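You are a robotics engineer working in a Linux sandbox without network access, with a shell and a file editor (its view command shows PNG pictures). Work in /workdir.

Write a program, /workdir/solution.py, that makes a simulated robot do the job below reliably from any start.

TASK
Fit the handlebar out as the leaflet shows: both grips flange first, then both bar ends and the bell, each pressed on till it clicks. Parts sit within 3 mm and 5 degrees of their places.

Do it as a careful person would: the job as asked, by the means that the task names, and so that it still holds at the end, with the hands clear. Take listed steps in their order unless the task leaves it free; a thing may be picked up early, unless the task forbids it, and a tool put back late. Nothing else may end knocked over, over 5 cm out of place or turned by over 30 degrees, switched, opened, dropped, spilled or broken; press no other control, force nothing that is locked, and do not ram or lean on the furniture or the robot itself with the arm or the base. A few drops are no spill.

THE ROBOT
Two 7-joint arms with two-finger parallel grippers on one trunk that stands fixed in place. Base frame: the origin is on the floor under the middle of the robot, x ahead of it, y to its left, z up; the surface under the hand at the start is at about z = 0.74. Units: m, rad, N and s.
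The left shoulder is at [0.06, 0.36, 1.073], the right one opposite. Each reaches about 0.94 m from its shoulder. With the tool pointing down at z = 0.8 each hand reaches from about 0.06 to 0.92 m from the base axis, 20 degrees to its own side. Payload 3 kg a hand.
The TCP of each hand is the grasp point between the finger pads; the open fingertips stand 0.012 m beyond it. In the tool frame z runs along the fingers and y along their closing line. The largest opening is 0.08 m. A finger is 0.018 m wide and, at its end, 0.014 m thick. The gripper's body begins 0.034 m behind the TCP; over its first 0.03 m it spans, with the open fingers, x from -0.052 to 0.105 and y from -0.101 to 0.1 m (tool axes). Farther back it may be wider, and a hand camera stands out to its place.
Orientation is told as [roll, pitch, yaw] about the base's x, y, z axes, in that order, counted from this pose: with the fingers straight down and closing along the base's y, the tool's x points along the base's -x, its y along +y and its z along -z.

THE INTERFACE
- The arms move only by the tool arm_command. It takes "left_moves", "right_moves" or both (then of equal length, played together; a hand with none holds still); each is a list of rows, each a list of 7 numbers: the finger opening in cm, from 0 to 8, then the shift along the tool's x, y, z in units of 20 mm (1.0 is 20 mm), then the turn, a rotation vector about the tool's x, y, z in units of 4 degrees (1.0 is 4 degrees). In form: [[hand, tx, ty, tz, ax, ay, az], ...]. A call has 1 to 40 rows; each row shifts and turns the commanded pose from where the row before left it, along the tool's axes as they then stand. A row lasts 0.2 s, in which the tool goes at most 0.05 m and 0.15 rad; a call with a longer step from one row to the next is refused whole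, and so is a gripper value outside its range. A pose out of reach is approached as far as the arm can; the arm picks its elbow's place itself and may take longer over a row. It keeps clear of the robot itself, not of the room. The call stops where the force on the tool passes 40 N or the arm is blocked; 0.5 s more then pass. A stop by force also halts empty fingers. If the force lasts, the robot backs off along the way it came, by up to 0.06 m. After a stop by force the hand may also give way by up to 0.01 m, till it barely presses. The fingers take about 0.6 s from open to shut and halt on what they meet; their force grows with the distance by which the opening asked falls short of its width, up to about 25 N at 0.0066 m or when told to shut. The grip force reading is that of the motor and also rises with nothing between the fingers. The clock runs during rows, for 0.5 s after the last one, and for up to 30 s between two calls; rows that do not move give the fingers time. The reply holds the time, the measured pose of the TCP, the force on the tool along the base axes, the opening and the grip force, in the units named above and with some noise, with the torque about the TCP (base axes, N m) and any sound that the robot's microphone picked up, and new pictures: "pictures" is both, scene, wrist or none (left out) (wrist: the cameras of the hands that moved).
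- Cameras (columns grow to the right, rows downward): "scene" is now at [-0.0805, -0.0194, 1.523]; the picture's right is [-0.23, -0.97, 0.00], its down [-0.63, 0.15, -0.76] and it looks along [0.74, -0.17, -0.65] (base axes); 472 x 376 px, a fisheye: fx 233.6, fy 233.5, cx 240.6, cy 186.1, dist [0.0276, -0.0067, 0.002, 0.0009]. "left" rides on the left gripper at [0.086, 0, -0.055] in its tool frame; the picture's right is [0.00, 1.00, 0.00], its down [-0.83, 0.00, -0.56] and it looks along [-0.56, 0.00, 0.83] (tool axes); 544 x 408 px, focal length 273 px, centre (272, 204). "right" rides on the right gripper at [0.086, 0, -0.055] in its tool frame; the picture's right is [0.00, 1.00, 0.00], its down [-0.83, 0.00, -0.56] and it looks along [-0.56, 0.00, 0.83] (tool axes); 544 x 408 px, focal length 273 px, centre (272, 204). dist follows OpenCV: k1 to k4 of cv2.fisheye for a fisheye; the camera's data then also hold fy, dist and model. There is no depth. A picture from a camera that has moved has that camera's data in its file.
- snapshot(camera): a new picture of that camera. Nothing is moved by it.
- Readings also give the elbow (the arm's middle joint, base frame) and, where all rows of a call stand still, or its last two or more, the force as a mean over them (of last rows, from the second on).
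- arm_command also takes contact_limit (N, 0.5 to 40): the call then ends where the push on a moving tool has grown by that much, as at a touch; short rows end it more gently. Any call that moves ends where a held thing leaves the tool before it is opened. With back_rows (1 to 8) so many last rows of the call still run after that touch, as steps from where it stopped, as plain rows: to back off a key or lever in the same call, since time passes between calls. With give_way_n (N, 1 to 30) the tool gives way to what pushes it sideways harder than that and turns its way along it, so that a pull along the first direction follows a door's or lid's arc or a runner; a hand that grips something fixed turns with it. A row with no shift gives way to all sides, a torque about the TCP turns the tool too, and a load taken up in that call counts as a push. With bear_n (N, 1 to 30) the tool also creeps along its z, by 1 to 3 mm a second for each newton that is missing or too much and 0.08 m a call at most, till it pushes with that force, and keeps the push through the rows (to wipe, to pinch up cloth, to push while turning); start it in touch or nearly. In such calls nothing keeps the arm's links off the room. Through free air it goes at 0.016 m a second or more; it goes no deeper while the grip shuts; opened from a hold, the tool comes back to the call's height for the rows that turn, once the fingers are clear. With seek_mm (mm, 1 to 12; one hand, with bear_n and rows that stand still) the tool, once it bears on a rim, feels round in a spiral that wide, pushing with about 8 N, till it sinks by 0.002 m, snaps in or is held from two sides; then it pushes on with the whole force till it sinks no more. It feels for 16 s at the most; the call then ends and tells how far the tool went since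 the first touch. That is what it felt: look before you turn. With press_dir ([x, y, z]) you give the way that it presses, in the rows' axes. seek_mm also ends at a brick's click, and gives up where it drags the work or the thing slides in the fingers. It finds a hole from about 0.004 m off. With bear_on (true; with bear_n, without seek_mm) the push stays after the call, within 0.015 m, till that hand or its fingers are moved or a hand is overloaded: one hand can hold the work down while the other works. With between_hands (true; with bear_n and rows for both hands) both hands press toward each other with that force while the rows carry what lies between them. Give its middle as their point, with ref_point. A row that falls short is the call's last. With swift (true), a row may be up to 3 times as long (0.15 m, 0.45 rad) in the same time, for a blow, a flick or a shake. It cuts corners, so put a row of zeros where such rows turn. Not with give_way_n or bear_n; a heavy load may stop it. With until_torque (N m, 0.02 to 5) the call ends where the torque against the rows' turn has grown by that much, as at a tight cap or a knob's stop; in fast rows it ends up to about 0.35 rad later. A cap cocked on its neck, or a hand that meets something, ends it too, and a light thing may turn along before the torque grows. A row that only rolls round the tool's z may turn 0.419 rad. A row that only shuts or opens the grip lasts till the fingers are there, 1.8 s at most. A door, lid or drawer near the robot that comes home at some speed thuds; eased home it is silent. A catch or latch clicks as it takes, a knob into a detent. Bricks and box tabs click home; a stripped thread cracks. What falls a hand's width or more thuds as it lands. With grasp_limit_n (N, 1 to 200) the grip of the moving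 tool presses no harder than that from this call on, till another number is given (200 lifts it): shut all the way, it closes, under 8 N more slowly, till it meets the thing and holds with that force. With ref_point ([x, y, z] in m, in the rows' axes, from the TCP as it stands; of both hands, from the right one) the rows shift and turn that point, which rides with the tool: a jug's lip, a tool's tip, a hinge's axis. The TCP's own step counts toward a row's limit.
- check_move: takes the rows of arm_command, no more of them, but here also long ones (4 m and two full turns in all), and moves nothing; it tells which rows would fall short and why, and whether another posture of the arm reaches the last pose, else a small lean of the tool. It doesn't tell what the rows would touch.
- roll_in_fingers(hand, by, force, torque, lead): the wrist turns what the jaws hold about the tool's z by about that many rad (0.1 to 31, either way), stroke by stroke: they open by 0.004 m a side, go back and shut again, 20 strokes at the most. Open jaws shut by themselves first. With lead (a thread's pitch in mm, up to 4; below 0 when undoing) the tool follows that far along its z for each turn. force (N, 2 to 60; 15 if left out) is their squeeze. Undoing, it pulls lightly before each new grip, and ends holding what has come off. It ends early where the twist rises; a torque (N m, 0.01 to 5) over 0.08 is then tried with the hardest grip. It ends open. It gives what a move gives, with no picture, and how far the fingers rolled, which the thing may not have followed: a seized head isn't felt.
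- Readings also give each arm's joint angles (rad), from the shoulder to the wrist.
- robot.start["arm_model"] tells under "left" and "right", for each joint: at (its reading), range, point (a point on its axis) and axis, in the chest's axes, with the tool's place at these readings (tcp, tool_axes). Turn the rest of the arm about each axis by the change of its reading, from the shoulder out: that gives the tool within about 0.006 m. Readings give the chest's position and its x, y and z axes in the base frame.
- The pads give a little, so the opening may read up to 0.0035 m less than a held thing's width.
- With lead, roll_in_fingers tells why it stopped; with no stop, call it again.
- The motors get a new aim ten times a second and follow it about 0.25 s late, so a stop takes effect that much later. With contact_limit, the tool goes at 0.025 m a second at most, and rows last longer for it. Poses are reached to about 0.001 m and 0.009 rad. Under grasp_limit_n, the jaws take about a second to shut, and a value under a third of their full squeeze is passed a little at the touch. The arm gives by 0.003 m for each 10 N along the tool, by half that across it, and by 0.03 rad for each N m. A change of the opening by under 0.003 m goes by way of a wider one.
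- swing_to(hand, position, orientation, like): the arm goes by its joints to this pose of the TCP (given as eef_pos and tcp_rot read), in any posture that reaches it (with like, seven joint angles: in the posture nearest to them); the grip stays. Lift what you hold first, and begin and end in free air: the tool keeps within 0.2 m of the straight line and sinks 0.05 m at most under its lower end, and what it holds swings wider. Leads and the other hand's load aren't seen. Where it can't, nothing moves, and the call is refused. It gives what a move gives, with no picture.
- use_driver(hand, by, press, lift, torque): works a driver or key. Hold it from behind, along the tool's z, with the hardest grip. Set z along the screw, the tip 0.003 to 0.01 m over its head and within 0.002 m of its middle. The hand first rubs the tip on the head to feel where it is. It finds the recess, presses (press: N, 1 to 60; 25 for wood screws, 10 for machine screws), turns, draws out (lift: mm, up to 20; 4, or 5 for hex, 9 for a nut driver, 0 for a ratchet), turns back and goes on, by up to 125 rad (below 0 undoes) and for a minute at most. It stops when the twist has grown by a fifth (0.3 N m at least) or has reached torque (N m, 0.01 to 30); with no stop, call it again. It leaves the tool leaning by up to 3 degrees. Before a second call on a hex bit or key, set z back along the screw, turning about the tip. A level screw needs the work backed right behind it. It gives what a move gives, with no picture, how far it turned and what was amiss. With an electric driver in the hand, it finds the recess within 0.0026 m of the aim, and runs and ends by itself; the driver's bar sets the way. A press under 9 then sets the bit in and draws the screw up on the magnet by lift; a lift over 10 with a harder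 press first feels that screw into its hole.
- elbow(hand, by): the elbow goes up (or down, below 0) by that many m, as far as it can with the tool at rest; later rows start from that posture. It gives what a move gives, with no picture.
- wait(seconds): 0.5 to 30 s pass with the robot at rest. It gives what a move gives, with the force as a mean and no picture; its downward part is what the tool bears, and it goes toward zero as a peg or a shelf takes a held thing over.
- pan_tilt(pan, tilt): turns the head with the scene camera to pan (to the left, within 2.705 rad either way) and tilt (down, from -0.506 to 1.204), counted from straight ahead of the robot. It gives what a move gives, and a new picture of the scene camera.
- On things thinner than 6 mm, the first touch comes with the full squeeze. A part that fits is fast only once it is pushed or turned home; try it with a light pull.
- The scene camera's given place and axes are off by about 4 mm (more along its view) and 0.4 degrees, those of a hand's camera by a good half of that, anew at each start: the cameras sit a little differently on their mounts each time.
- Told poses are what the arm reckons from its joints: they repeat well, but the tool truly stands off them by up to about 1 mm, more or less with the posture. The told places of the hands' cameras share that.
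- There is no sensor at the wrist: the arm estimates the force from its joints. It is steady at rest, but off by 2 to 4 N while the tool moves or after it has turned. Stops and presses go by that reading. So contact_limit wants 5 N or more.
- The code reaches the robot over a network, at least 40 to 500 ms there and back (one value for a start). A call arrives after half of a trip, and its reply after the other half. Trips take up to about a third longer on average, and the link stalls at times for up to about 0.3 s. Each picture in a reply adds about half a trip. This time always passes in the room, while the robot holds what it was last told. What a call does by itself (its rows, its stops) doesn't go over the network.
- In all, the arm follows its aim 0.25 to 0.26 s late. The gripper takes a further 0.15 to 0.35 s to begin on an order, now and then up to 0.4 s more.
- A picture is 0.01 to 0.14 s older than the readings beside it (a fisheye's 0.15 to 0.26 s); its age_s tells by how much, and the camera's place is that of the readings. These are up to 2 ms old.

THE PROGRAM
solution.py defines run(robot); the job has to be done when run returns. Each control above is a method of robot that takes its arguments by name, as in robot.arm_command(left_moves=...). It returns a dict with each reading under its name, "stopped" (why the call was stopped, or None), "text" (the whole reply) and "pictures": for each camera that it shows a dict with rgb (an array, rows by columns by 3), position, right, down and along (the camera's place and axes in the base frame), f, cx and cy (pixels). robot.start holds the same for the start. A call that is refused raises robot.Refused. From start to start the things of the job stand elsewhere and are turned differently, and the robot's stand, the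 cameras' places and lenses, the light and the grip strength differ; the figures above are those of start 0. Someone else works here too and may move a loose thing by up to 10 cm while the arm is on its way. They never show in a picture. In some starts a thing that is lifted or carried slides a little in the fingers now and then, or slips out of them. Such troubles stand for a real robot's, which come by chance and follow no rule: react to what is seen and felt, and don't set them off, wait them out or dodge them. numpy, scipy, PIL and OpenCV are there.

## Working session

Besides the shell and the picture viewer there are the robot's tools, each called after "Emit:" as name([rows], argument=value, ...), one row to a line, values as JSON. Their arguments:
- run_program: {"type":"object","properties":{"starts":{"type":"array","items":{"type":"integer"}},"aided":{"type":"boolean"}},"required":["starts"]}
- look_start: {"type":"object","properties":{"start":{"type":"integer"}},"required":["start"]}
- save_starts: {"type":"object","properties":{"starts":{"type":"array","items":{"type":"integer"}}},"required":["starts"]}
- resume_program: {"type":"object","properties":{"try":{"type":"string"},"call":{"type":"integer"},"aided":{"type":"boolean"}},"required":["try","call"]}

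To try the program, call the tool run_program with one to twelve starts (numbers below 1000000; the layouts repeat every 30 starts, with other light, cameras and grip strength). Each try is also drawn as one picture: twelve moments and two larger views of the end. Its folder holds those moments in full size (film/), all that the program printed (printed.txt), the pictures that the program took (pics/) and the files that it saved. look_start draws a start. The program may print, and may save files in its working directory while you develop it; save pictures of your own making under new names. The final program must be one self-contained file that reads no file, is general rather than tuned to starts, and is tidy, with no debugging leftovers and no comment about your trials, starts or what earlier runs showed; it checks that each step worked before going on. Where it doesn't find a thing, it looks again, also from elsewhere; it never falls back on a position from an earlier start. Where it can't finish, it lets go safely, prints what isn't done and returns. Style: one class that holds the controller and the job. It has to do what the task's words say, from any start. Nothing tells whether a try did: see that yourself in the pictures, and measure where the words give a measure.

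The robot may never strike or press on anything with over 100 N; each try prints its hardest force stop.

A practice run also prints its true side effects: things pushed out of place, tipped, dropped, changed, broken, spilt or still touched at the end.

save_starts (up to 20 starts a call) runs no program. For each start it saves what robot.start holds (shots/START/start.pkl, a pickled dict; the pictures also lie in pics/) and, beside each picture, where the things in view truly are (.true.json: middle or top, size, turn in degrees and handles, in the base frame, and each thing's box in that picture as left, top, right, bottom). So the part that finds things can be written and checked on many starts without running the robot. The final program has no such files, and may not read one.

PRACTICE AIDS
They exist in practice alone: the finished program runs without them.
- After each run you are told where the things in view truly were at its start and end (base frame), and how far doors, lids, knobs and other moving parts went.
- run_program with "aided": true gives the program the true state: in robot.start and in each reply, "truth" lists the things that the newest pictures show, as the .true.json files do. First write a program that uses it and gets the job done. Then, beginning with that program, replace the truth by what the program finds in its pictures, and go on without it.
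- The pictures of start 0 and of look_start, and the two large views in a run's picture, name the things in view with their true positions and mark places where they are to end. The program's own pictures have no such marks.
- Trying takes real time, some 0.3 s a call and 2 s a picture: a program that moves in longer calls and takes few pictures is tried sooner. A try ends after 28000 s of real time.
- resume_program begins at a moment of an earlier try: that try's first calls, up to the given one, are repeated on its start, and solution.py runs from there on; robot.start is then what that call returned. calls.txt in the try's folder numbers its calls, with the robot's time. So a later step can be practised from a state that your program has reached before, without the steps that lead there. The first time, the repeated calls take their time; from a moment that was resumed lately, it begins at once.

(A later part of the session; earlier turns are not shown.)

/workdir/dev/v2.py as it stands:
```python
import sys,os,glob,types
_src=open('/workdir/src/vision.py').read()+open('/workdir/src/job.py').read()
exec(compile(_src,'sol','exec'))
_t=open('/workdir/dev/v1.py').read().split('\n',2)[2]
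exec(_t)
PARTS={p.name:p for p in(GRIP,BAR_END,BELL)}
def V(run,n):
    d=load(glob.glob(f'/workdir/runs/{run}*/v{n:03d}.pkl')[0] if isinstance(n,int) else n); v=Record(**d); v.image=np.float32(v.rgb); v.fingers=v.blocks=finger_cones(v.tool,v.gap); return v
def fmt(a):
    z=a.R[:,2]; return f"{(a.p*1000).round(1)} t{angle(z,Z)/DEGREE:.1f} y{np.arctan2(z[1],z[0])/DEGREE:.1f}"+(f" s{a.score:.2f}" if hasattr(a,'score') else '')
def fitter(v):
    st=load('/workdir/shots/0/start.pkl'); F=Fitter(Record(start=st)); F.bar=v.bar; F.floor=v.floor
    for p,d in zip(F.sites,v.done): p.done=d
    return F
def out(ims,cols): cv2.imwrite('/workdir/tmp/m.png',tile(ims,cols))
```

```bash
cd /workdir && cat tmp/a.py && wc -l src/*.py && cat mk.sh
```

```text
exec(open('/workdir/dev/v2.py').read())
def show(F,thing,place):
    F.reaches=lambda *a:True; t=time.time()
    try:
        r=F.plan(thing,place,True); print(r.hand.name,'held',fmt(r.held),f'cost {r.cost:.1f} grasp',fmt(r.grasp),'tool '+fmt(r.tool) if r.tool else 'RELAY',round(time.time()-t,1))
    except Setback as e: print(e,round(time.time()-t,1))
def thing(part,p,tilt,yaw):
    a=pose(np.array(p)*MM,turn(yaw*DEGREE*Z)@turn(tilt*DEGREE*Y)); a.part=part; return a
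for s,part,site,p,t,y in ((11,GRIP,1,(573,-136,770),88,90),(13,BELL,4,(723,123,752),180,0),(16,BAR_END,3,(669,1,768),90,-92),(15,GRIP,1,(656,-281,770),88,90),(17,GRIP,0,(636,150,775),90,-90),(17,BELL,4,(690,28,752),180,0)):
    v=V('',sorted(glob.glob(f'/workdir/runs/018_start{s}/v*.pkl'))[-1]); F=fitter(v)
    if F.bar.R[1,1]<0: F.bar.R=F.bar.R@turn(np.pi*Z)
    for i,q in enumerate(F.sites): q.done=i<site
    show(F,thing(part,p,t,y),F.sites[site])
  724 src/job.py
   83 src/shim.py
  426 src/vision.py
 1233 total
#!/bin/sh
cd /workdir/src
if [ "$1" = clean ]; then cat vision.py job.py > ../solution.py; else cat vision.py job.py shim.py > ../solution.py; echo "DEV = dict($1)" >> ../solution.py; fi
python -c "import ast;ast.parse(open('/workdir/solution.py').read())" && wc -l ../solution.py
```

```bash
cd /workdir && cat src/job.py
```

```text
# The hand and the arm

PAD = 3 * MM  # from the TCP to the middle of the pads
CAMERA = np.array([86, 0, -55]) * MM  # in the tool frame
SWINGS, PITCHES = (turn(np.outer(np.arange(0, 360, 10) * DEGREE, axis)) for axis in (Z, Y))


def hand_boxes(opening):
    """The hand as columns that reach up from a least height over the TCP: x range, y range, height (mm)."""
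    y = opening / 2 / MM
    fingers = [(-10, 10, y, y + 14, -11), (-11, 11, y, y + 20, 10), (-11, 11, y, y + 28, 22)]
    mirrored = [(x0, x1, -y1, -y0, h) for x0, x1, y0, y1, h in fingers]
    body = [(-24, 24, -104, 104, 34), (-53, -24, -25, 25, 44), (24, 112, -20, 20, 48), (-46, 46, -46, 92, 100),
            (-55, 55, -55, 55, 140)]
    return np.array(fingers + mirrored + body) * MM


def lowest(tool, opening):
    """The height of the hand's lowest corner."""
    boxes = hand_boxes(opening)
    return tool.p[2] + min((boxes[:, [i, j, 4]] * [1, 1, -1] @ tool.R[2]).min() for i in (0, 1) for j in (2, 3))


def clearance(tool, opening, obstacles, floor):
    """The least distance from the hand, or its way in along the fingers, to the obstacle points and the floor."""
    boxes = hand_boxes(opening)
    x, y, z = ((obstacles - tool.p) @ tool.R).T[:, :, None]
    apart = np.array([np.maximum(boxes[:, 0] - x, x - boxes[:, 1]), np.maximum(boxes[:, 2] - y, y - boxes[:, 3]),
                      z + boxes[:, 4]])
    distance = np.linalg.norm(np.maximum(apart, 0), axis=0) + np.minimum(apart.max(0), 0)
    return min(distance.min(), 3 * (lowest(tool, opening) - floor))


def crowding(room):
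    """A cost for the room that is left round the hand."""
    return np.inf if room < -2 * MM else (max(10 * MM - room, 0) / (4 * MM)) ** 2


def surface(model, at):
    """Points spread over the surface of a model."""
    points = []
    for row in cones(model, at):
        axes, (length, r0, r1) = frame(row[3:6]), row[6:]
        t, around = (grid.reshape(-1, 1) for grid in np.meshgrid(
            np.linspace(0, 1, 2 + int(length / (8 * MM))), np.arange(12) * np.pi / 6))
        out = np.cos(around) * X + np.sin(around) * Y
        points.append(row[:3] + ((r0 + t * (r1 - r0)) * out + t * length * Z) @ axes.T)
    return np.vstack(points)


def underside(part, axis):
    """How far a part with its z along that axis reaches below its origin."""
    return (part.model[0].profile @ [-axis[2], np.hypot(*axis[:2])]).max()


def block(x, y, *size):
    """Points spread through a box that stands on the plane z = 0."""
    xs, ys, zs = (np.linspace(-0.5, 0.5, 2 + side // 8) * side for side in size)
    return np.array(list(product(x + xs, y + ys, zs - zs[0]))) * MM


def shoulder(side):
    return np.array([0.06, 0.36 * side, 1.073])


def stretch(side, tool):
    """The distance from the shoulder to the wrist."""
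    arm = tool.p - 0.207 * tool.R[:, 2] - shoulder(side)
    return np.linalg.norm(arm - 0.088 * unit(arm - tool.R[:, 2] * (arm @ tool.R[:, 2])))


def within_reach(side, tool, limit, lean=0):
    """The tool leant by up to so many degrees, then drawn toward the shoulder, till the stretch is within limit."""
    inward = unit((shoulder(side) - tool.p) * [1, 1, 0])
    while stretch(side, tool) > limit:
        lean -= 2
        tool = (pose(tool.p, turn(2 * DEGREE * np.cross(Z, inward)) @ tool.R) if lean >= 0
                else shifted(tool, 5 * MM * inward))
    return tool


def heading(side, tool):
    """The tool's yaw, counted the way round that the last joint allows, and how far it is off mid-range."""
    R, arm = tool.R @ DOWN, tool.p - shoulder(side)
    middle = np.arctan2(arm[1], arm[0]) - side * 42 * DEGREE
    off = (np.arctan2(R[1, 0] - R[0, 1], R[0, 0] + R[1, 1]) - middle + np.pi) % (2 * np.pi) - np.pi
    return middle + off, off


def awkwardness(side, tool):
    """A cost for a tool pose: little for an upright hand in easy reach, infinite for one that can't be had."""
    lean, reach, twist = angle(tool.R[:, 2], -Z), stretch(side, tool), abs(heading(side, tool)[1])
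    if lean > 72 * DEGREE or not 0.25 < reach < 0.708 or twist > 168 * DEGREE:
        return np.inf
    return (lean / (20 * DEGREE)) ** 2 + (twist / (130 * DEGREE)) ** 4 + (max(reach - 0.67, 0) / 0.025) ** 2


def route(side, start, goal, stride):
    """The poses of even steps from start to goal."""
    yaws = [heading(side, at)[0] for at in (start, goal)]
    leans = [turn(-yaw * Z) @ at.R for yaw, at in zip(yaws, (start, goal))]
    change = Rotation.from_matrix(leans[1] @ leans[0].T).as_rotvec()
    count = 1 + int(max(np.linalg.norm(goal.p - start.p) / stride - 0.01,
                        (abs(yaws[1] - yaws[0]) + np.linalg.norm(change)) / 0.13))
    return [pose(start.p + t * (goal.p - start.p),
                 turn((yaws[0] + t * (yaws[1] - yaws[0])) * Z) @ turn(t * change) @ leans[0])
            for t in np.arange(1, count + 1) / count]


def backed(tool, distance):
    return shifted(tool, -distance * tool.R[:, 2])


def tool_for(target, held, near):
    """The tool pose, turned as little as can be from near, that brings a held part onto the target."""
    axis = near.R @ held.R[:, 2]
    R = turn(unit(np.cross(axis, target.R[:, 2])) * angle(axis, target.R[:, 2])) @ near.R
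    return pose(target.p - R @ held.p, R)


def tools_round(target, held):
    """The tool poses all round the target's axis that bring a held part onto it from above."""
    turns = frame(target.R[:, 2]) @ SWINGS @ frame(held.R[:, 2], -Z).T
    return [pose(target.p - R @ held.p, R) for R in turns[turns[:, 2, 2] < -0.6]]


def firm_holds(part):
    """The poses, each with a cost, that a part may have in the fingers to be pressed on."""
    for hold, pitch in product(part.holds, PITCHES):
        held = pose(PAD * Z - hold * MM * pitch[:, 2], pitch)
        end_on = angle(held.p + part.middle * pitch[:, 2] - CAMERA, pitch[:, 2]) / DEGREE
        yield held, abs(hold - part.holds[0]) / 20 + (max(abs(end_on - 90) - 62, 0) / 4) ** 2


def loose_holds(part):
    """The poses, each with a cost, that a part may have in the fingers to be laid down elsewhere."""
    for hold, pitch, aside in product(part.holds + part.spare_holds, PITCHES, (0, -4.5, 4.5, -12, 12)):
        touch = PAD * Z + aside * MM * pitch[:, 0]
        if -2 * MM < touch[2] < 8 * MM:
            yield pose(touch - hold * MM * pitch[:, 2], pitch), abs(hold - part.holds[0]) / 20 + (aside / 4) ** 2
    ends = part.model[0].profile[[0, -1], 0]
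    for axis in (Y, -Y) if ends[1] - ends[0] < part.width else ():
        yield pose(PAD * Z - ends.mean() * axis, frame(axis)), 2


def laying(part, held):
    """A cost and a tool pose that set a held part down at the origin, tilted as near as can be to how it goes on."""
    options = []
    for lean in np.arange(-70, 71, 2.5) * DEGREE:
        R = DOWN @ turn(lean * Y)
        axis = R @ held.R[:, 2]
        tool = pose(underside(part, axis) * Z - part.middle * axis * [1, 1, 0] - R @ held.p, R)
        fall = max(4 * MM - lowest(tool, 0.08), 0)
        cost = abs(angle(axis, Z) / DEGREE - part.tilt) + (lean / (20 * DEGREE)) ** 2 + (fall / (6 * MM)) ** 2
        options.append((cost, shifted(tool, fall * Z)))
    return min(options, key=lambda option: option[0])


def site(name, part, place, axis):
    """A place on the bar. Its tool is the pose in which a hand last pressed a part on there."""
    return Record(name=name, part=part, seat=pose(np.array(place) * MM, frame(axis)), hand=None, tool=None,
                  layings=0, misses=0, fast=False, done=False)


class Setback(Exception):
    """A step did not work out."""


class Fitter:
    """Controls both arms and does the job."""

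    def __init__(self, robot):
        self.robot, self.reading = robot, robot.start
        self.hands = [Record(name=name, side=side, opening=0.08, mount=None, part=None, held=None, docked=False)
                      for name, side in (('left', 1), ('right', -1))]
        for hand in self.hands:
            hand.aim = self.tool(hand)
        self.sites = [site('left grip', GRIP, (0, 151.6, 0), -Y), site('right grip', GRIP, (0, -151.6, 0), Y),
                      site('left bar end', BAR_END, (0, 213.2, 0), -Y),
                      site('right bar end', BAR_END, (0, -213.2, 0), Y), site('bell', BELL, (0, 56.1, 17.9), -Z)]
        self.bar, self.bar_lost = None, False
        self.floor = 0.752
        self.loose, self.missed, self.bumps = [], [], []
        self.clicked = False

    # Moving

    def tool(self, hand):
        R = Rotation.from_euler('xyz', self.reading[hand.name + '_tcp_rot']).as_matrix()
        return pose(self.reading[hand.name + '_eef_pos'], R @ DOWN)

    def gap(self, hand):
        return self.reading[hand.name + '_finger_gap']

    def resistance(self, hand, direction):
        return -np.array(self.reading[hand.name + '_wrist_force']) @ direction

    @staticmethod
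    def rows(hand, path):
        steps = [chain(inverse(a), b) for a, b in zip([hand.aim] + path, path)]
        return {hand.name + '_moves': [
            [100 * hand.opening, *(step.p / 0.02).tolist(),
             *(Rotation.from_matrix(step.R).as_rotvec() / (4 * DEGREE)).tolist()] for step in steps]}

    def move(self, hand, *goals, stride=0.03, rest=0, pictures='none', **limit):
        """Moves through the goals. With a contact_limit, tells whether it got there; any other stop is a setback."""
        path = [step for a, b in zip((hand.aim,) + goals, goals) for step in route(hand.side, a, b, stride)]
        path += [path[-1] if path else hand.aim] * rest
        while path:
            leg, path = path[:40], path[40:]
            self.reading = self.robot.arm_command(**self.rows(hand, leg), **limit,
                                                  pictures='none' if path else pictures)
            self.clicked |= bool(re.search(r'heard:.*(snap|click)', self.reading['text']))
            stopped, tool = self.reading['stopped'], self.tool(hand)
            touched = bool(stopped) and "row's line" in stopped
            short = 'out of reach' in self.reading['text'] or np.linalg.norm(tool.p - leg[-1].p) > 25 * MM
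            if touched:
                way = unit(leg[-1].p - hand.aim.p)
                hand.aim = pose(hand.aim.p + (tool.p - hand.aim.p) @ way * way, leg[-1].R)
            else:
                hand.aim = tool if stopped or short else leg[-1]
            if hand.part and self.gap(hand) < 5 * MM:
                raise Setback(f'the {hand.part.name} has slipped out of the fingers')
            if touched:
                return False
            if stopped or short and not self.reading.get('pictures'):
                raise Setback(f"the {hand.name} arm {stopped or 'fell short'}")
        return True

    def feel(self, hand, goal, stride=4 * MM, limit=8):
        """Goes straight to the goal unless it is stopped twice at the same place; tells whether it got there."""
        stop = None
        while not self.move(hand, goal, stride=stride, contact_limit=limit):
            if stop and np.linalg.norm(hand.aim.p - stop.p) < 3 * MM:
                return False
            stop = hand.aim
        return True

    def settle(self, hand, goal):
        """Moves to a pose in free air and takes out what the arm still misses it by."""
        self.move(hand, goal, stride=0.015)
        for _ in range(3):
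            miss = goal.p - self.tool(hand).p
            if np.linalg.norm(miss) < 1.1 * MM:
                break
            self.move(hand, shifted(hand.aim, 0.7 * miss))

    def set_fingers(self, hand, opening):
        hand.opening = opening
        self.move(hand, rest=4)

    def way_out(self, tool):
        """The poses by which a hand is drawn back along its fingers and then up, till it is clear over the bar."""
        height = max(self.floor + BAR_HEIGHT + 75 * MM, tool.p[2])
        back = backed(tool, min(height - tool.p[2], 0.1))
        return [back, pose([*back.p[:2], height], tool.R)] if height > tool.p[2] else []

    def way(self, start, goal):
        """The poses by which a hand goes up, across and down to the goal."""
        return self.way_out(start) + self.way_out(goal)[::-1] + [goal]

    def travel(self, hand, goal, **options):
        self.make_way(hand)
        self.move(hand, *self.way(hand.aim, goal), **options)

    def make_way(self, hand):
        self.park(self.hands[hand is self.hands[0]])

    def rest_pose(self, hand):
        return pose([0.4, 0.4 * hand.side, self.floor + 0.3], DOWN)

    def parked(self, hand):
        return np.linalg.norm(hand.aim.p - self.rest_pose(hand).p) < 0.02

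    def park(self, hand):
        if not self.parked(hand):
            self.move(hand, *self.way(hand.aim, self.rest_pose(hand)))

    def reaches(self, hand, *goals):
        """Whether the arm could travel to the goals one after the other."""
        self.make_way(hand)
        corners = [at for start, goal in zip((hand.aim,) + goals, goals) for at in self.way(start, goal)]
        path = [step for a, b in zip([hand.aim] + corners, corners) for step in route(hand.side, a, b, 0.3)[::-6][::-1]]
        return 'short' not in self.robot.check_move(**self.rows(hand, path))['text']

    # Seeing

    def view(self, hand):
        """The hand camera's picture in the last reading."""
        shot, tool = self.reading['pictures'][hand.name], self.tool(hand)
        told = pose(shot['position'], np.column_stack([shot['right'], shot['down'], shot['along']]))
        return Record(image=np.float32(shot['rgb']), camera=chain(tool, hand.mount) if hand.mount else told,
                      f=shot['f'], centre=np.array([shot['cx'], shot['cy']]) - 0.5, tool=tool,
                      blocks=finger_cones(tool, self.gap(hand)))

    def look(self, hand, *goals):
        self.move(hand, *goals, rest=1, pictures='wrist')
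        return self.view(hand)

    def look_from(self, hand, tool):
        self.travel(hand, tool, rest=1, pictures='wrist')
        return self.view(hand)

    def calibrate_camera(self, hand, nearer):
        """Learns how the camera sits on its mount from where it sees the open fingers; gives the view."""
        view = self.look(hand, pose([0.6 - nearer, 0.2 * hand.side, self.floor + 0.36], turn(0.25 * Y) @ DOWN))
        if not hand.mount and calibrate(view, view.tool, self.gap(hand)) > 0.75:
            hand.mount = chain(inverse(view.tool), view.camera)
        return view

    def assembly(self):
        """The model of the bar with the parts that are on it."""
        return BAR + [Record(profile=piece.profile, rims=piece.rims, at=chain(place.seat, piece.at))
                      for place in self.sites if place.done for piece in place.part.model]

    def past_bar(self, view):
        return behind(view, self.assembly(), self.bar)

    def find_bar(self, views):
        """Looks for the bar over its white socket; tells whether it was found."""
        model = self.assembly()
        for view in views:
            for place in blobs(view, white, self.floor + SOCKET_HEIGHT, 55 * MM)[:3]:
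< truncated lines 326-435 >
... clear = chain(self.bar, place.seat), [self.past_bar(view) for view in views]
        guesses = [shifted(seat, -back * seat.R[:, 2]) for back in np.arange(0, part.travel, 6 * MM)]
        starts = [seat] + [locate(part.model, guesses, view, 9 * MM, 1.5 * MM) for view in clear]
        fit = best_fit(part.model, starts, clear, (0.005, 0.1))
        off = chain(inverse(seat), fit)
        if fit.score < 0.42 or np.linalg.norm(off.p[:2]) > 9 * MM or angle(off.R[:, 2], Z) > 10 * DEGREE:
            place.done = place.fast
            return None
        self.see_bar([behind(view, part.model, fit) for view in views])
        seat = chain(self.bar, place.seat)
        seated = refine(part.model, seat, clear, (MM, 0.02), NARROW)
        if place.fast and seated.score > fit.score - 0.1:
            fit = seated
        off = chain(inverse(seat), fit)
        place.done = place.fast and np.linalg.norm(off.p) < 3 * MM and angle(off.R[:, 2], Z) < 5 * DEGREE
        fit.part = part
        return fit

    # Planning

    def board(self):
        """The frame on the board under the bar's foot, with its x away from the robot."""
        foot = self.bar.p - STEM * self.bar.R[:, 2]
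        return pose([*foot[:2], self.floor], frame(Z, self.bar.R[:, 0]))

    def obstacles(self, without=None):
        board = self.board()
        return np.vstack([surface(self.assembly(), self.bar), *self.bumps,
                          *(board.p + block(*fixture) @ board.R.T for fixture in FIXTURES),
                          *(surface(other.part.model, other) for other in self.loose if other is not without)])

    def best_tool(self, hand, target, held, opening, obstacles, floor, run_up=0.0):
        """The easiest tool pose, and its cost, at which the part is on the target and the hand is clear."""
        best, least = None, np.inf
        options = [(max(awkwardness(hand.side, at) for at in (tool, shifted(tool, -run_up * target.R[:, 2]))), tool)
                   for tool in tools_round(target, held) if tool.R[2, 2] < -0.6]
        for cost, tool in sorted(options, key=lambda option: option[0]):
            if cost >= least:
                break
            cost += crowding(clearance(tool, opening, obstacles, floor))
            if cost < least:
                best, least = tool, cost
        return best, least

    def grasps(self, thing, holds):
        """The ways to take hold of a part where it lies, the easiest first."""
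        part, around, found = thing.part, self.obstacles(thing), []
        floor = min(self.floor, thing.p[2] - underside(part, thing.R[:, 2]))
        for hand, (held, cost) in product(self.hands, holds):
            grasp, more = self.best_tool(hand, thing, held, part.width + 12 * MM, around, floor)
            if grasp:
                found.append(Record(hand=hand, held=held, grasp=grasp, tool=None, cost=cost + more))
        return sorted(found, key=lambda plan: plan.cost)

    def plan(self, thing, place, may_lay_down):
        """The grasp that best serves to press a part on, with the tool pose for that, or else to lay it down anew."""
        part, seat, around = place.part, chain(self.bar, place.seat), self.obstacles(thing)
        plans = self.grasps(thing, firm_holds(part))[:40]
        for plan in plans:
            plan.tool, more = self.best_tool(plan.hand, seat, plan.held, part.width + 12 * MM, around, self.floor,
                                             part.travel)
            plan.cost += more
        plans, detour = [plan for plan in plans if plan.tool], 7 + 5 * place.layings
        plan = self.first_in_reach([plan for plan in plans if plan.cost < detour])
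        if not plan:
            others = self.grasps(thing, loose_holds(part)) if may_lay_down else []
            for other in others:
                other.cost += detour + laying(part, other.held)[0]
            plan = self.first_in_reach([plan for plan in plans if plan.cost >= detour] + others)
        if not plan:
            raise Setback(f'there is no way to take hold of the {part.name}')
        return plan

    def first_in_reach(self, plans):
        return next((plan for plan in sorted(plans, key=lambda plan: plan.cost)[:12]
                     if self.reaches(plan.hand, plan.grasp, plan.tool or plan.grasp)), None)

    def is_clear(self, hand, corners):
        """Whether the hand and what it holds can go through these poses and keep off everything."""
        part, around = hand.part, self.obstacles()
        for tool in (step for a, b in zip(corners, corners[1:]) for step in route(hand.side, a, b, 0.015)):
            at = chain(tool, hand.held)
            core = at.p + (part.middle + np.linspace(-0.5, 0.5, 12)[:, None] * part.length) * at.R[:, 2]
            room = min(np.linalg.norm(core[:, None] - around, axis=2).min() - part.width / 2 - 4 * MM,
                       clearance(tool, part.width, around, self.floor))
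            if room < 8 * MM or awkwardness(hand.side, tool) == np.inf:
                return False
        return True

    def lay_tool(self, hand):
        """The tool pose that lays the held part on a free spot, where it can only roll along the board."""
        board, around, options = self.board(), self.obstacles(), []
        level = laying(hand.part, hand.held)[1]
        for x, y, yaw in product((-0.14, -0.125), (0, -0.05, 0.05), np.arange(0, 360, 15) * DEGREE):
            spot = chain(board, pose([x, y, 0], turn(yaw * Z)))
            tool = chain(spot, level)
            room = np.linalg.norm((around - spot.p)[:, :2], axis=1).min() - hand.part.length / 2
            options.append((awkwardness(hand.side, tool) + crowding(min(room / 3, clearance(tool, 0.06, around, 0)))
                            + 4 * abs(tool.R[0, 1]) + 4 * hand.side * tool.R[1, 2], tool))
        for cost, tool in sorted(options, key=lambda option: option[0])[:30]:
            if cost < np.inf and self.reaches(hand, tool):
                return tool
        raise Setback(f'there is no room to lay the {hand.part.name} down')

    # The steps of the job

    def note_bump(self, hand):
        """Counts the places just ahead of the fingertips as obstacles from now on."""
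        tool = self.tool(hand)
        self.bumps.append(tool.p + np.outer((-1, 1), tool.R[:, 1]) * (self.gap(hand) / 2 + 7 * MM) + 13 * MM * tool.R[:, 2])

    def approach(self, thing, place, may_lay_down):
        """Sights the site, brings the hand over the part and updates the part's pose; gives the plan and the view."""
        part = place.part
        for _ in range(3):
            plan = self.plan(thing, place, may_lay_down)
            plan.hand.opening = 0.08
            if plan.tool and may_lay_down:
                self.see_bar(list(self.sight(plan.hand, place, plan.tool)))
            view = self.past_bar(self.look_from(plan.hand, backed(plan.grasp, 45 * MM)))
            others = resting_poses(part, thing.p + part.middle * thing.R[:, 2], self.floor)
            fit = max((locate_lying(part, guesses, view, 9 * MM, 1.5 * MM) for guesses in ([thing], others)),
                      key=lambda fit: fit.score - 0.05 * (angle(fit.R[:, 2], thing.R[:, 2]) > 8 * DEGREE))
            if fit.score < 0.5:
                break
            turned = angle(fit.R[:, 2], thing.R[:, 2])
            thing.p, thing.R = fit.p, fit.R
            if turned < 8 * DEGREE:
                return plan, view
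        raise Setback(f'the {part.name} does not lie as it did')

    def take(self, thing, place, may_lay_down):
        """Shuts a hand on a part; gives the plan for it."""
        plan, view = self.approach(thing, place, may_lay_down)
        hand, part = plan.hand, place.part
        grasp = tool_for(thing, plan.held, plan.grasp)
        hand.opening = part.width + 12 * MM
        self.move(hand, backed(grasp, 32 * MM), rest=2)
        if not self.feel(hand, grasp):
            self.note_bump(hand)
            raise Setback(f'the hand met something beside the {part.name}')
        close = self.past_bar(self.look(hand))
        fit = refine(part.model, thing, [view, close], (0.005, 0.1))
        if refine(part.model, fit, [close], (0.002, 0.03), (3, 2, 1.5)).score < 0.45:
            raise Setback(f'the {part.name} is not between the fingers')
        self.settle(hand, tool_for(fit, plan.held, grasp))
        self.set_fingers(hand, 0.0)
        if not -9 * MM < self.gap(hand) - part.width < 3 * MM:
            raise Setback(f'the fingers did not shut on the {part.name}')
        hand.part, hand.held, hand.docked = part, chain(inverse(self.tool(hand)), fit), True
        self.loose = [other for other in self.loose if other is not thing]
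        return plan

    def lift(self, hand):
        if not self.feel(hand, backed(hand.aim, 20 * MM), limit=10):
            self.note_bump(hand)
            raise Setback(f'the {hand.part.name} does not come free')
        hand.docked = False

    def carry(self, hand, goal):
        """Takes the held part to the goal, no higher than need be; gives the view from there."""
        lifted = backed(hand.aim, 30 * MM)
        ways = [[lifted, goal], [lifted, pose([lifted.p[0], *goal.p[1:]], goal.R), goal]]
        corners = next((way for way in ways if self.is_clear(hand, way)), self.way(hand.aim, goal))
        self.move(hand, *corners, stride=0.015, rest=1, pictures='wrist')
        return self.view(hand)

    def line_up(self, hand, place, tool):
        """Brings the held part to just short of its site, and a little aside once it has missed twice."""
        part, seat = hand.part, chain(self.bar, place.seat)
        aside = turn(2.4 * place.misses * Z) @ X * 1.2 * MM * (place.misses > 1)
        far, near = (chain(seat, pose(aside - (part.travel + short * MM) * Z, np.eye(3))) for short in (40, 7))
        self.see_held(hand, self.carry(hand, tool_for(far, hand.held, tool)))
        for _ in range(4):
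            self.settle(hand, tool_for(near, hand.held, tool))
            if not self.has_slid(hand):
                return
        raise Setback(f'the {part.name} does not stay put in the fingers')

    def press(self, hand, place):
        """Pushes the held part along its axis till it clicks, or else draws it off; tells whether it is fast."""
        part, seat = hand.part, chain(self.bar, place.seat)
        axis = seat.R[:, 2]

        def to_go():
            return (seat.p - chain(self.tool(hand), hand.held).p) @ axis

        home = shifted(hand.aim, to_go() * axis)
        place.hand, place.tool, hand.docked, self.clicked = hand, home, True, False
        if to_go() < part.travel or self.feel(hand, shifted(home, (5 * MM - part.travel) * axis), 1.5 * MM, 9):
            self.feel(hand, shifted(home, -3 * MM * axis), limit=10)
            for _ in range(30):
                if self.clicked or self.resistance(hand, axis) > (PRESS if to_go() < 9 * MM else 10) or to_go() < -0.012:
                    break
                self.move(hand, shifted(hand.aim, 1.5 * MM * axis), rest=2)
        place.fast = self.clicked or not self.feel(hand, shifted(home, -(part.travel + 7 * MM) * axis), limit=12)
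        hand.docked = place.fast
        place.misses += not place.fast
        return place.fast

    def lay_down(self, hand):
        """Lowers what the hand holds onto the board."""
        with suppress(Setback):
            self.see_held(hand, self.look(hand, *self.way_out(hand.aim)))
        tool = self.lay_tool(hand)
        self.travel(hand, shifted(tool, 30 * MM * Z))
        self.feel(hand, shifted(tool, -min(10 * MM, lowest(tool, 0.08) - self.floor - 3 * MM) * Z), 2 * MM, 6)

    def let_go(self, hand):
        """Opens the hand and draws it back; a part that is not on the bar is noted as lying below."""
        if hand.part and not hand.docked:
            below = pose([*hand.aim.p[:2], self.floor + hand.part.width / 2], hand.aim.R @ hand.held.R)
            self.loose.append(Record(p=below.p, R=below.R, part=hand.part, score=1.0))
        hand.part, hand.docked = None, False
        self.move(hand, self.tool(hand))
        self.set_fingers(hand, min(self.gap(hand) + 20 * MM, 0.08))
        self.move(hand, backed(hand.aim, 40 * MM), stride=0.01)

    def free_hands(self):
        """Safely lets go of whatever a hand still holds."""
        for hand in self.hands:
            if hand.part and not hand.docked and self.gap(hand) > 5 * MM:
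                self.lay_down(hand)
            if hand.opening == 0:
                self.let_go(hand)

    def attempt(self, place):
        """Takes the work at a site one stage further from how things stand."""
        self.free_hands()
        if self.bar_lost:
            self.bar_lost = not any(self.find_bar(self.look_about(sweep)) for sweep in range(3))
        on_site = self.inspect(place) if place.tool else None
        if place.done:
            return
        thing = on_site or self.find(place)
        self.missed.append(thing)
        plan = self.take(thing, place, may_lay_down=not on_site)
        self.missed.pop()
        hand = plan.hand
        if not on_site:
            self.lift(hand)
        if not plan.tool:
            place.layings += 1
            return
        for retry in range(3):
            if retry:
                self.see_bar([self.see_held(hand, view) for view in self.sight(hand, place, place.tool)])
            if retry or not on_site:
                self.line_up(hand, place, plan.tool)
            if self.press(hand, place):
                return
        raise Setback('it did not click')

    def persist(self, name, step, finished, tries):
        """Repeats a step till it is finished, in spite of setbacks; tells whether it is."""
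        for _ in range(tries):
            try:
                step()
            except (Setback, self.robot.Refused) as setback:
                print(f'{name}: {setback}')
            if finished():
                return True
        return False

    def get_bearings(self):
        """Calibrates the cameras and finds the bar and the parts."""
        for nearer in (0, 0.1, 0.2):
            views = [self.calibrate_camera(hand, nearer) for hand in self.hands]
            if all(hand.mount for hand in self.hands) and self.find_bar(views):
                self.survey(views)
                return
        raise Setback('the handlebar is not to be seen')

    def withdraw(self):
        self.free_hands()
        for hand in self.hands:
            self.park(hand)

    def run(self):
        if self.persist('start', self.get_bearings, lambda: self.bar, 2):
            for place in self.sites:
                if not self.persist(place.name, lambda: self.attempt(place), lambda: place.done, 14):
                    break
        self.persist('end', self.withdraw, lambda: all(self.parked(hand) for hand in self.hands), 3)
        undone = [place.name for place in self.sites if not place.done]
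        print('Not done: ' + ', '.join(undone) if undone else 'All five parts are on.')


def run(robot):
    Fitter(robot).run()
```

```bash
cd /workdir && sed -n 322,440p src/job.py
```

```text
        """Looks for the bar over its white socket; tells whether it was found."""
        model = self.assembly()
        for view in views:
            for place in blobs(view, white, self.floor + SOCKET_HEIGHT, 55 * MM)[:3]:
                guesses = [pose(place + (BAR_HEIGHT - SOCKET_HEIGHT) * Z, turn(yaw * DEGREE * Z))
                           for yaw in range(-44, 45, 2)]
                found = locate(model, guesses, view, 36 * MM, 3 * MM, spread=(0.01, 0.05))
                if found.score > 0.6:
                    self.bar, self.floor = found, found.p[2] - BAR_HEIGHT
                    return True
        return False

    def sightings(self, part, view):
        """The loose parts of this kind that a view shows; they are noted as well."""
        view = self.past_bar(view)
        places = blobs(view, part.colour, self.floor + 18 * MM, part.length)
        local = (places - self.bar.p) @ self.bar.R
        places = places[(places[:, 0] < self.bar.p[0] + 0.18) & (abs(local[:, :2]).max(1) > 35 * MM)]
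        fits = [locate_lying(part, resting_poses(part, place, self.floor + 2 * MM), view,
                             max(part.length / 3, part.width / 2), part.length / 30 + 0.5 * MM) for place in places[:3]]
        fits = sorted((fit for fit in fits if fit.score > 0.5), key=lambda fit: fit.score)
        for fit in fits:
            fit.part = part
            self.loose = [other for other in self.loose if not overlap(other, fit)
                          or other.part is not part and other.score > fit.score] + [fit]
        return fits

    def survey(self, views):
        self.loose = []
        for part, view in product((GRIP, BELL, BAR_END), views):
            self.sightings(part, view)

    def overlook(self, hand, place, height, yaw=0.0):
        """A tool pose in reach from which the camera looks down on a place."""
        return within_reach(hand.side, pose([*place[:2], self.floor + height], turn(yaw * Z) @ DOWN), 0.69)

    def look_about(self, sweep):
        """Views of the whole board, from other places in each sweep."""
        x, y, yaw = ((-0.15, 0.2, 0), (-0.28, 0.3, 0), (-0.05, 0.3, -90))[sweep]
        return [self.look_from(hand, self.overlook(hand, self.bar.p + [x, y * hand.side, 0], 0.33,
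                                                   yaw * DEGREE * hand.side)) for hand in self.hands]

    def doubts(self, thing):
        """How often a hand has failed to get hold of this part at this place."""
        return sum(other.part is thing.part and overlap(other, thing) for other in self.missed)

    def find(self, place):
        """A close look at the loose part that is to go to a site. A doubtful one waits till more has been seen."""
        part, seat = place.part, chain(self.bar, place.seat)
        for sweep in range(4):
            if sweep:
                self.survey(self.look_about(sweep - 1))
            known = [other for other in self.loose if other.part is part and min(self.doubts(other), 3) <= sweep]
            for other in sorted(known, key=lambda other: abs(other.p[1] - seat.p[1]) - other.score + self.doubts(other)):
                hand = self.hands[int(other.p[1] < min(self.bar.p[1], 0) - 0.03)]
                yaw = (0, 0, -50, -100)[sweep] * DEGREE * hand.side
                view = self.look_from(hand, self.overlook(hand, other.p, 0.205, yaw))
                self.loose = [thing for thing in self.loose if thing is not other]
                fits = [fit for fit in self.sightings(part, view)
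                        if fit.score > 0.58 and min(self.doubts(fit), 3) <= sweep]
                if fits:
                    return min(fits, key=lambda fit: np.linalg.norm(fit.p - other.p) - fit.score + self.doubts(fit))
        raise Setback(f'no {part.name} is to be seen')

    def see_held(self, hand, view):
        """Updates the pose of the part in the fingers; gives the view with that part in the way."""
        part, clear = hand.part, self.past_bar(view)
        fit = refine(part.model, chain(view.tool, hand.held), [clear], (0.005, 0.1))
        if fit.score < 0.6:
            guesses = [chain(view.tool, chain(pose([0, 0, 0], turn(pitch * DEGREE * Y)), hand.held))
                       for pitch in range(-40, 41, 4)]
            found = locate(part.model, guesses, clear, 15 * MM, 1.5 * MM, view.tool.R.T[[0, 2]], (0.005, 0.1))
            fit = max(fit, found, key=lambda fit: fit.score)
        if fit.score < 0.5:
            raise Setback(f'the {part.name} is not seen clearly in the fingers')
        hand.held = chain(inverse(view.tool), fit)
        return behind(view, part.model, fit)

    def has_slid(self, hand):
        """Looks whether the part still sits in the fingers as it did, and learns its new pose if not."""
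        view, before, model = self.look(hand), hand.held, hand.part.model
        self.see_held(hand, view)
        old, new = (refine(model, chain(view.tool, held), [self.past_bar(view)], FIXED, NARROW[-1:])
                    for held in (before, hand.held))
        if new.score < old.score + 0.12:
            hand.held = before
        return np.linalg.norm(hand.held.p - before.p + hand.part.tip * (hand.held.R - before.R)[:, 2]) > 0.7 * MM

    def see_bar(self, views):
        """Updates the pose of the bar, which has some play in its socket."""
        model, foot, upright = self.assembly(), self.bar.p - STEM * self.bar.R[:, 2], frame(Z, self.bar.R[:, 0])
        turns = [upright @ turn(np.array([tilt, 0, yaw]) * DEGREE)
                 for tilt, yaw in product(np.arange(-3, 3.1, 0.75), (-1.5, 0, 1.5))]
        guesses = [pose(foot + STEM * R[:, 2], R) for R in turns]
        spread = (0.005, 0.03)
        fit = best_fit(model, [self.bar] + [locate(model, guesses, view, 9 * MM, 1.5 * MM, spread=spread)
                                            for view in views], views, spread)
        self.bar_lost = fit.score < 0.5
        if self.bar_lost:
            raise Setback('the handlebar is not seen clearly')
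        self.bar = fit

    def sight(self, hand, place, tool):
        """Views of a site from both sides, with the hand over it and turned as it is for the press."""
        part, seat = place.part, chain(self.bar, place.seat)
        focus = seat.p + (part.tip - part.travel + 35 * MM) * seat.R[:, 2]
        for side, look in ((-1, self.look_from), (1, self.look)):
            over = focus - frame(-Z, tool.R[:, 0]) @ [25 * MM, side * 55 * MM, 0]
            yield look(hand, within_reach(hand.side, pose([*over[:2], tool.p[2] + 48 * MM], tool.R), 0.7, 20))

    def inspect(self, place):
        """Looks at a site and notes whether it is done; gives the pose of the part that is on it, if one is."""
        part, views = place.part, list(self.sight(place.hand, place, place.tool))
        seat, clear = chain(self.bar, place.seat), [self.past_bar(view) for view in views]
        guesses = [shifted(seat, -back * seat.R[:, 2]) for back in np.arange(0, part.travel, 6 * MM)]
        starts = [seat] + [locate(part.model, guesses, view, 9 * MM, 1.5 * MM) for view in clear]
        fit = best_fit(part.model, starts, clear, (0.005, 0.1))
        off = chain(inverse(seat), fit)
        if fit.score < 0.42 or np.linalg.norm(off.p[:2]) > 9 * MM or angle(off.R[:, 2], Z) > 10 * DEGREE:
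```

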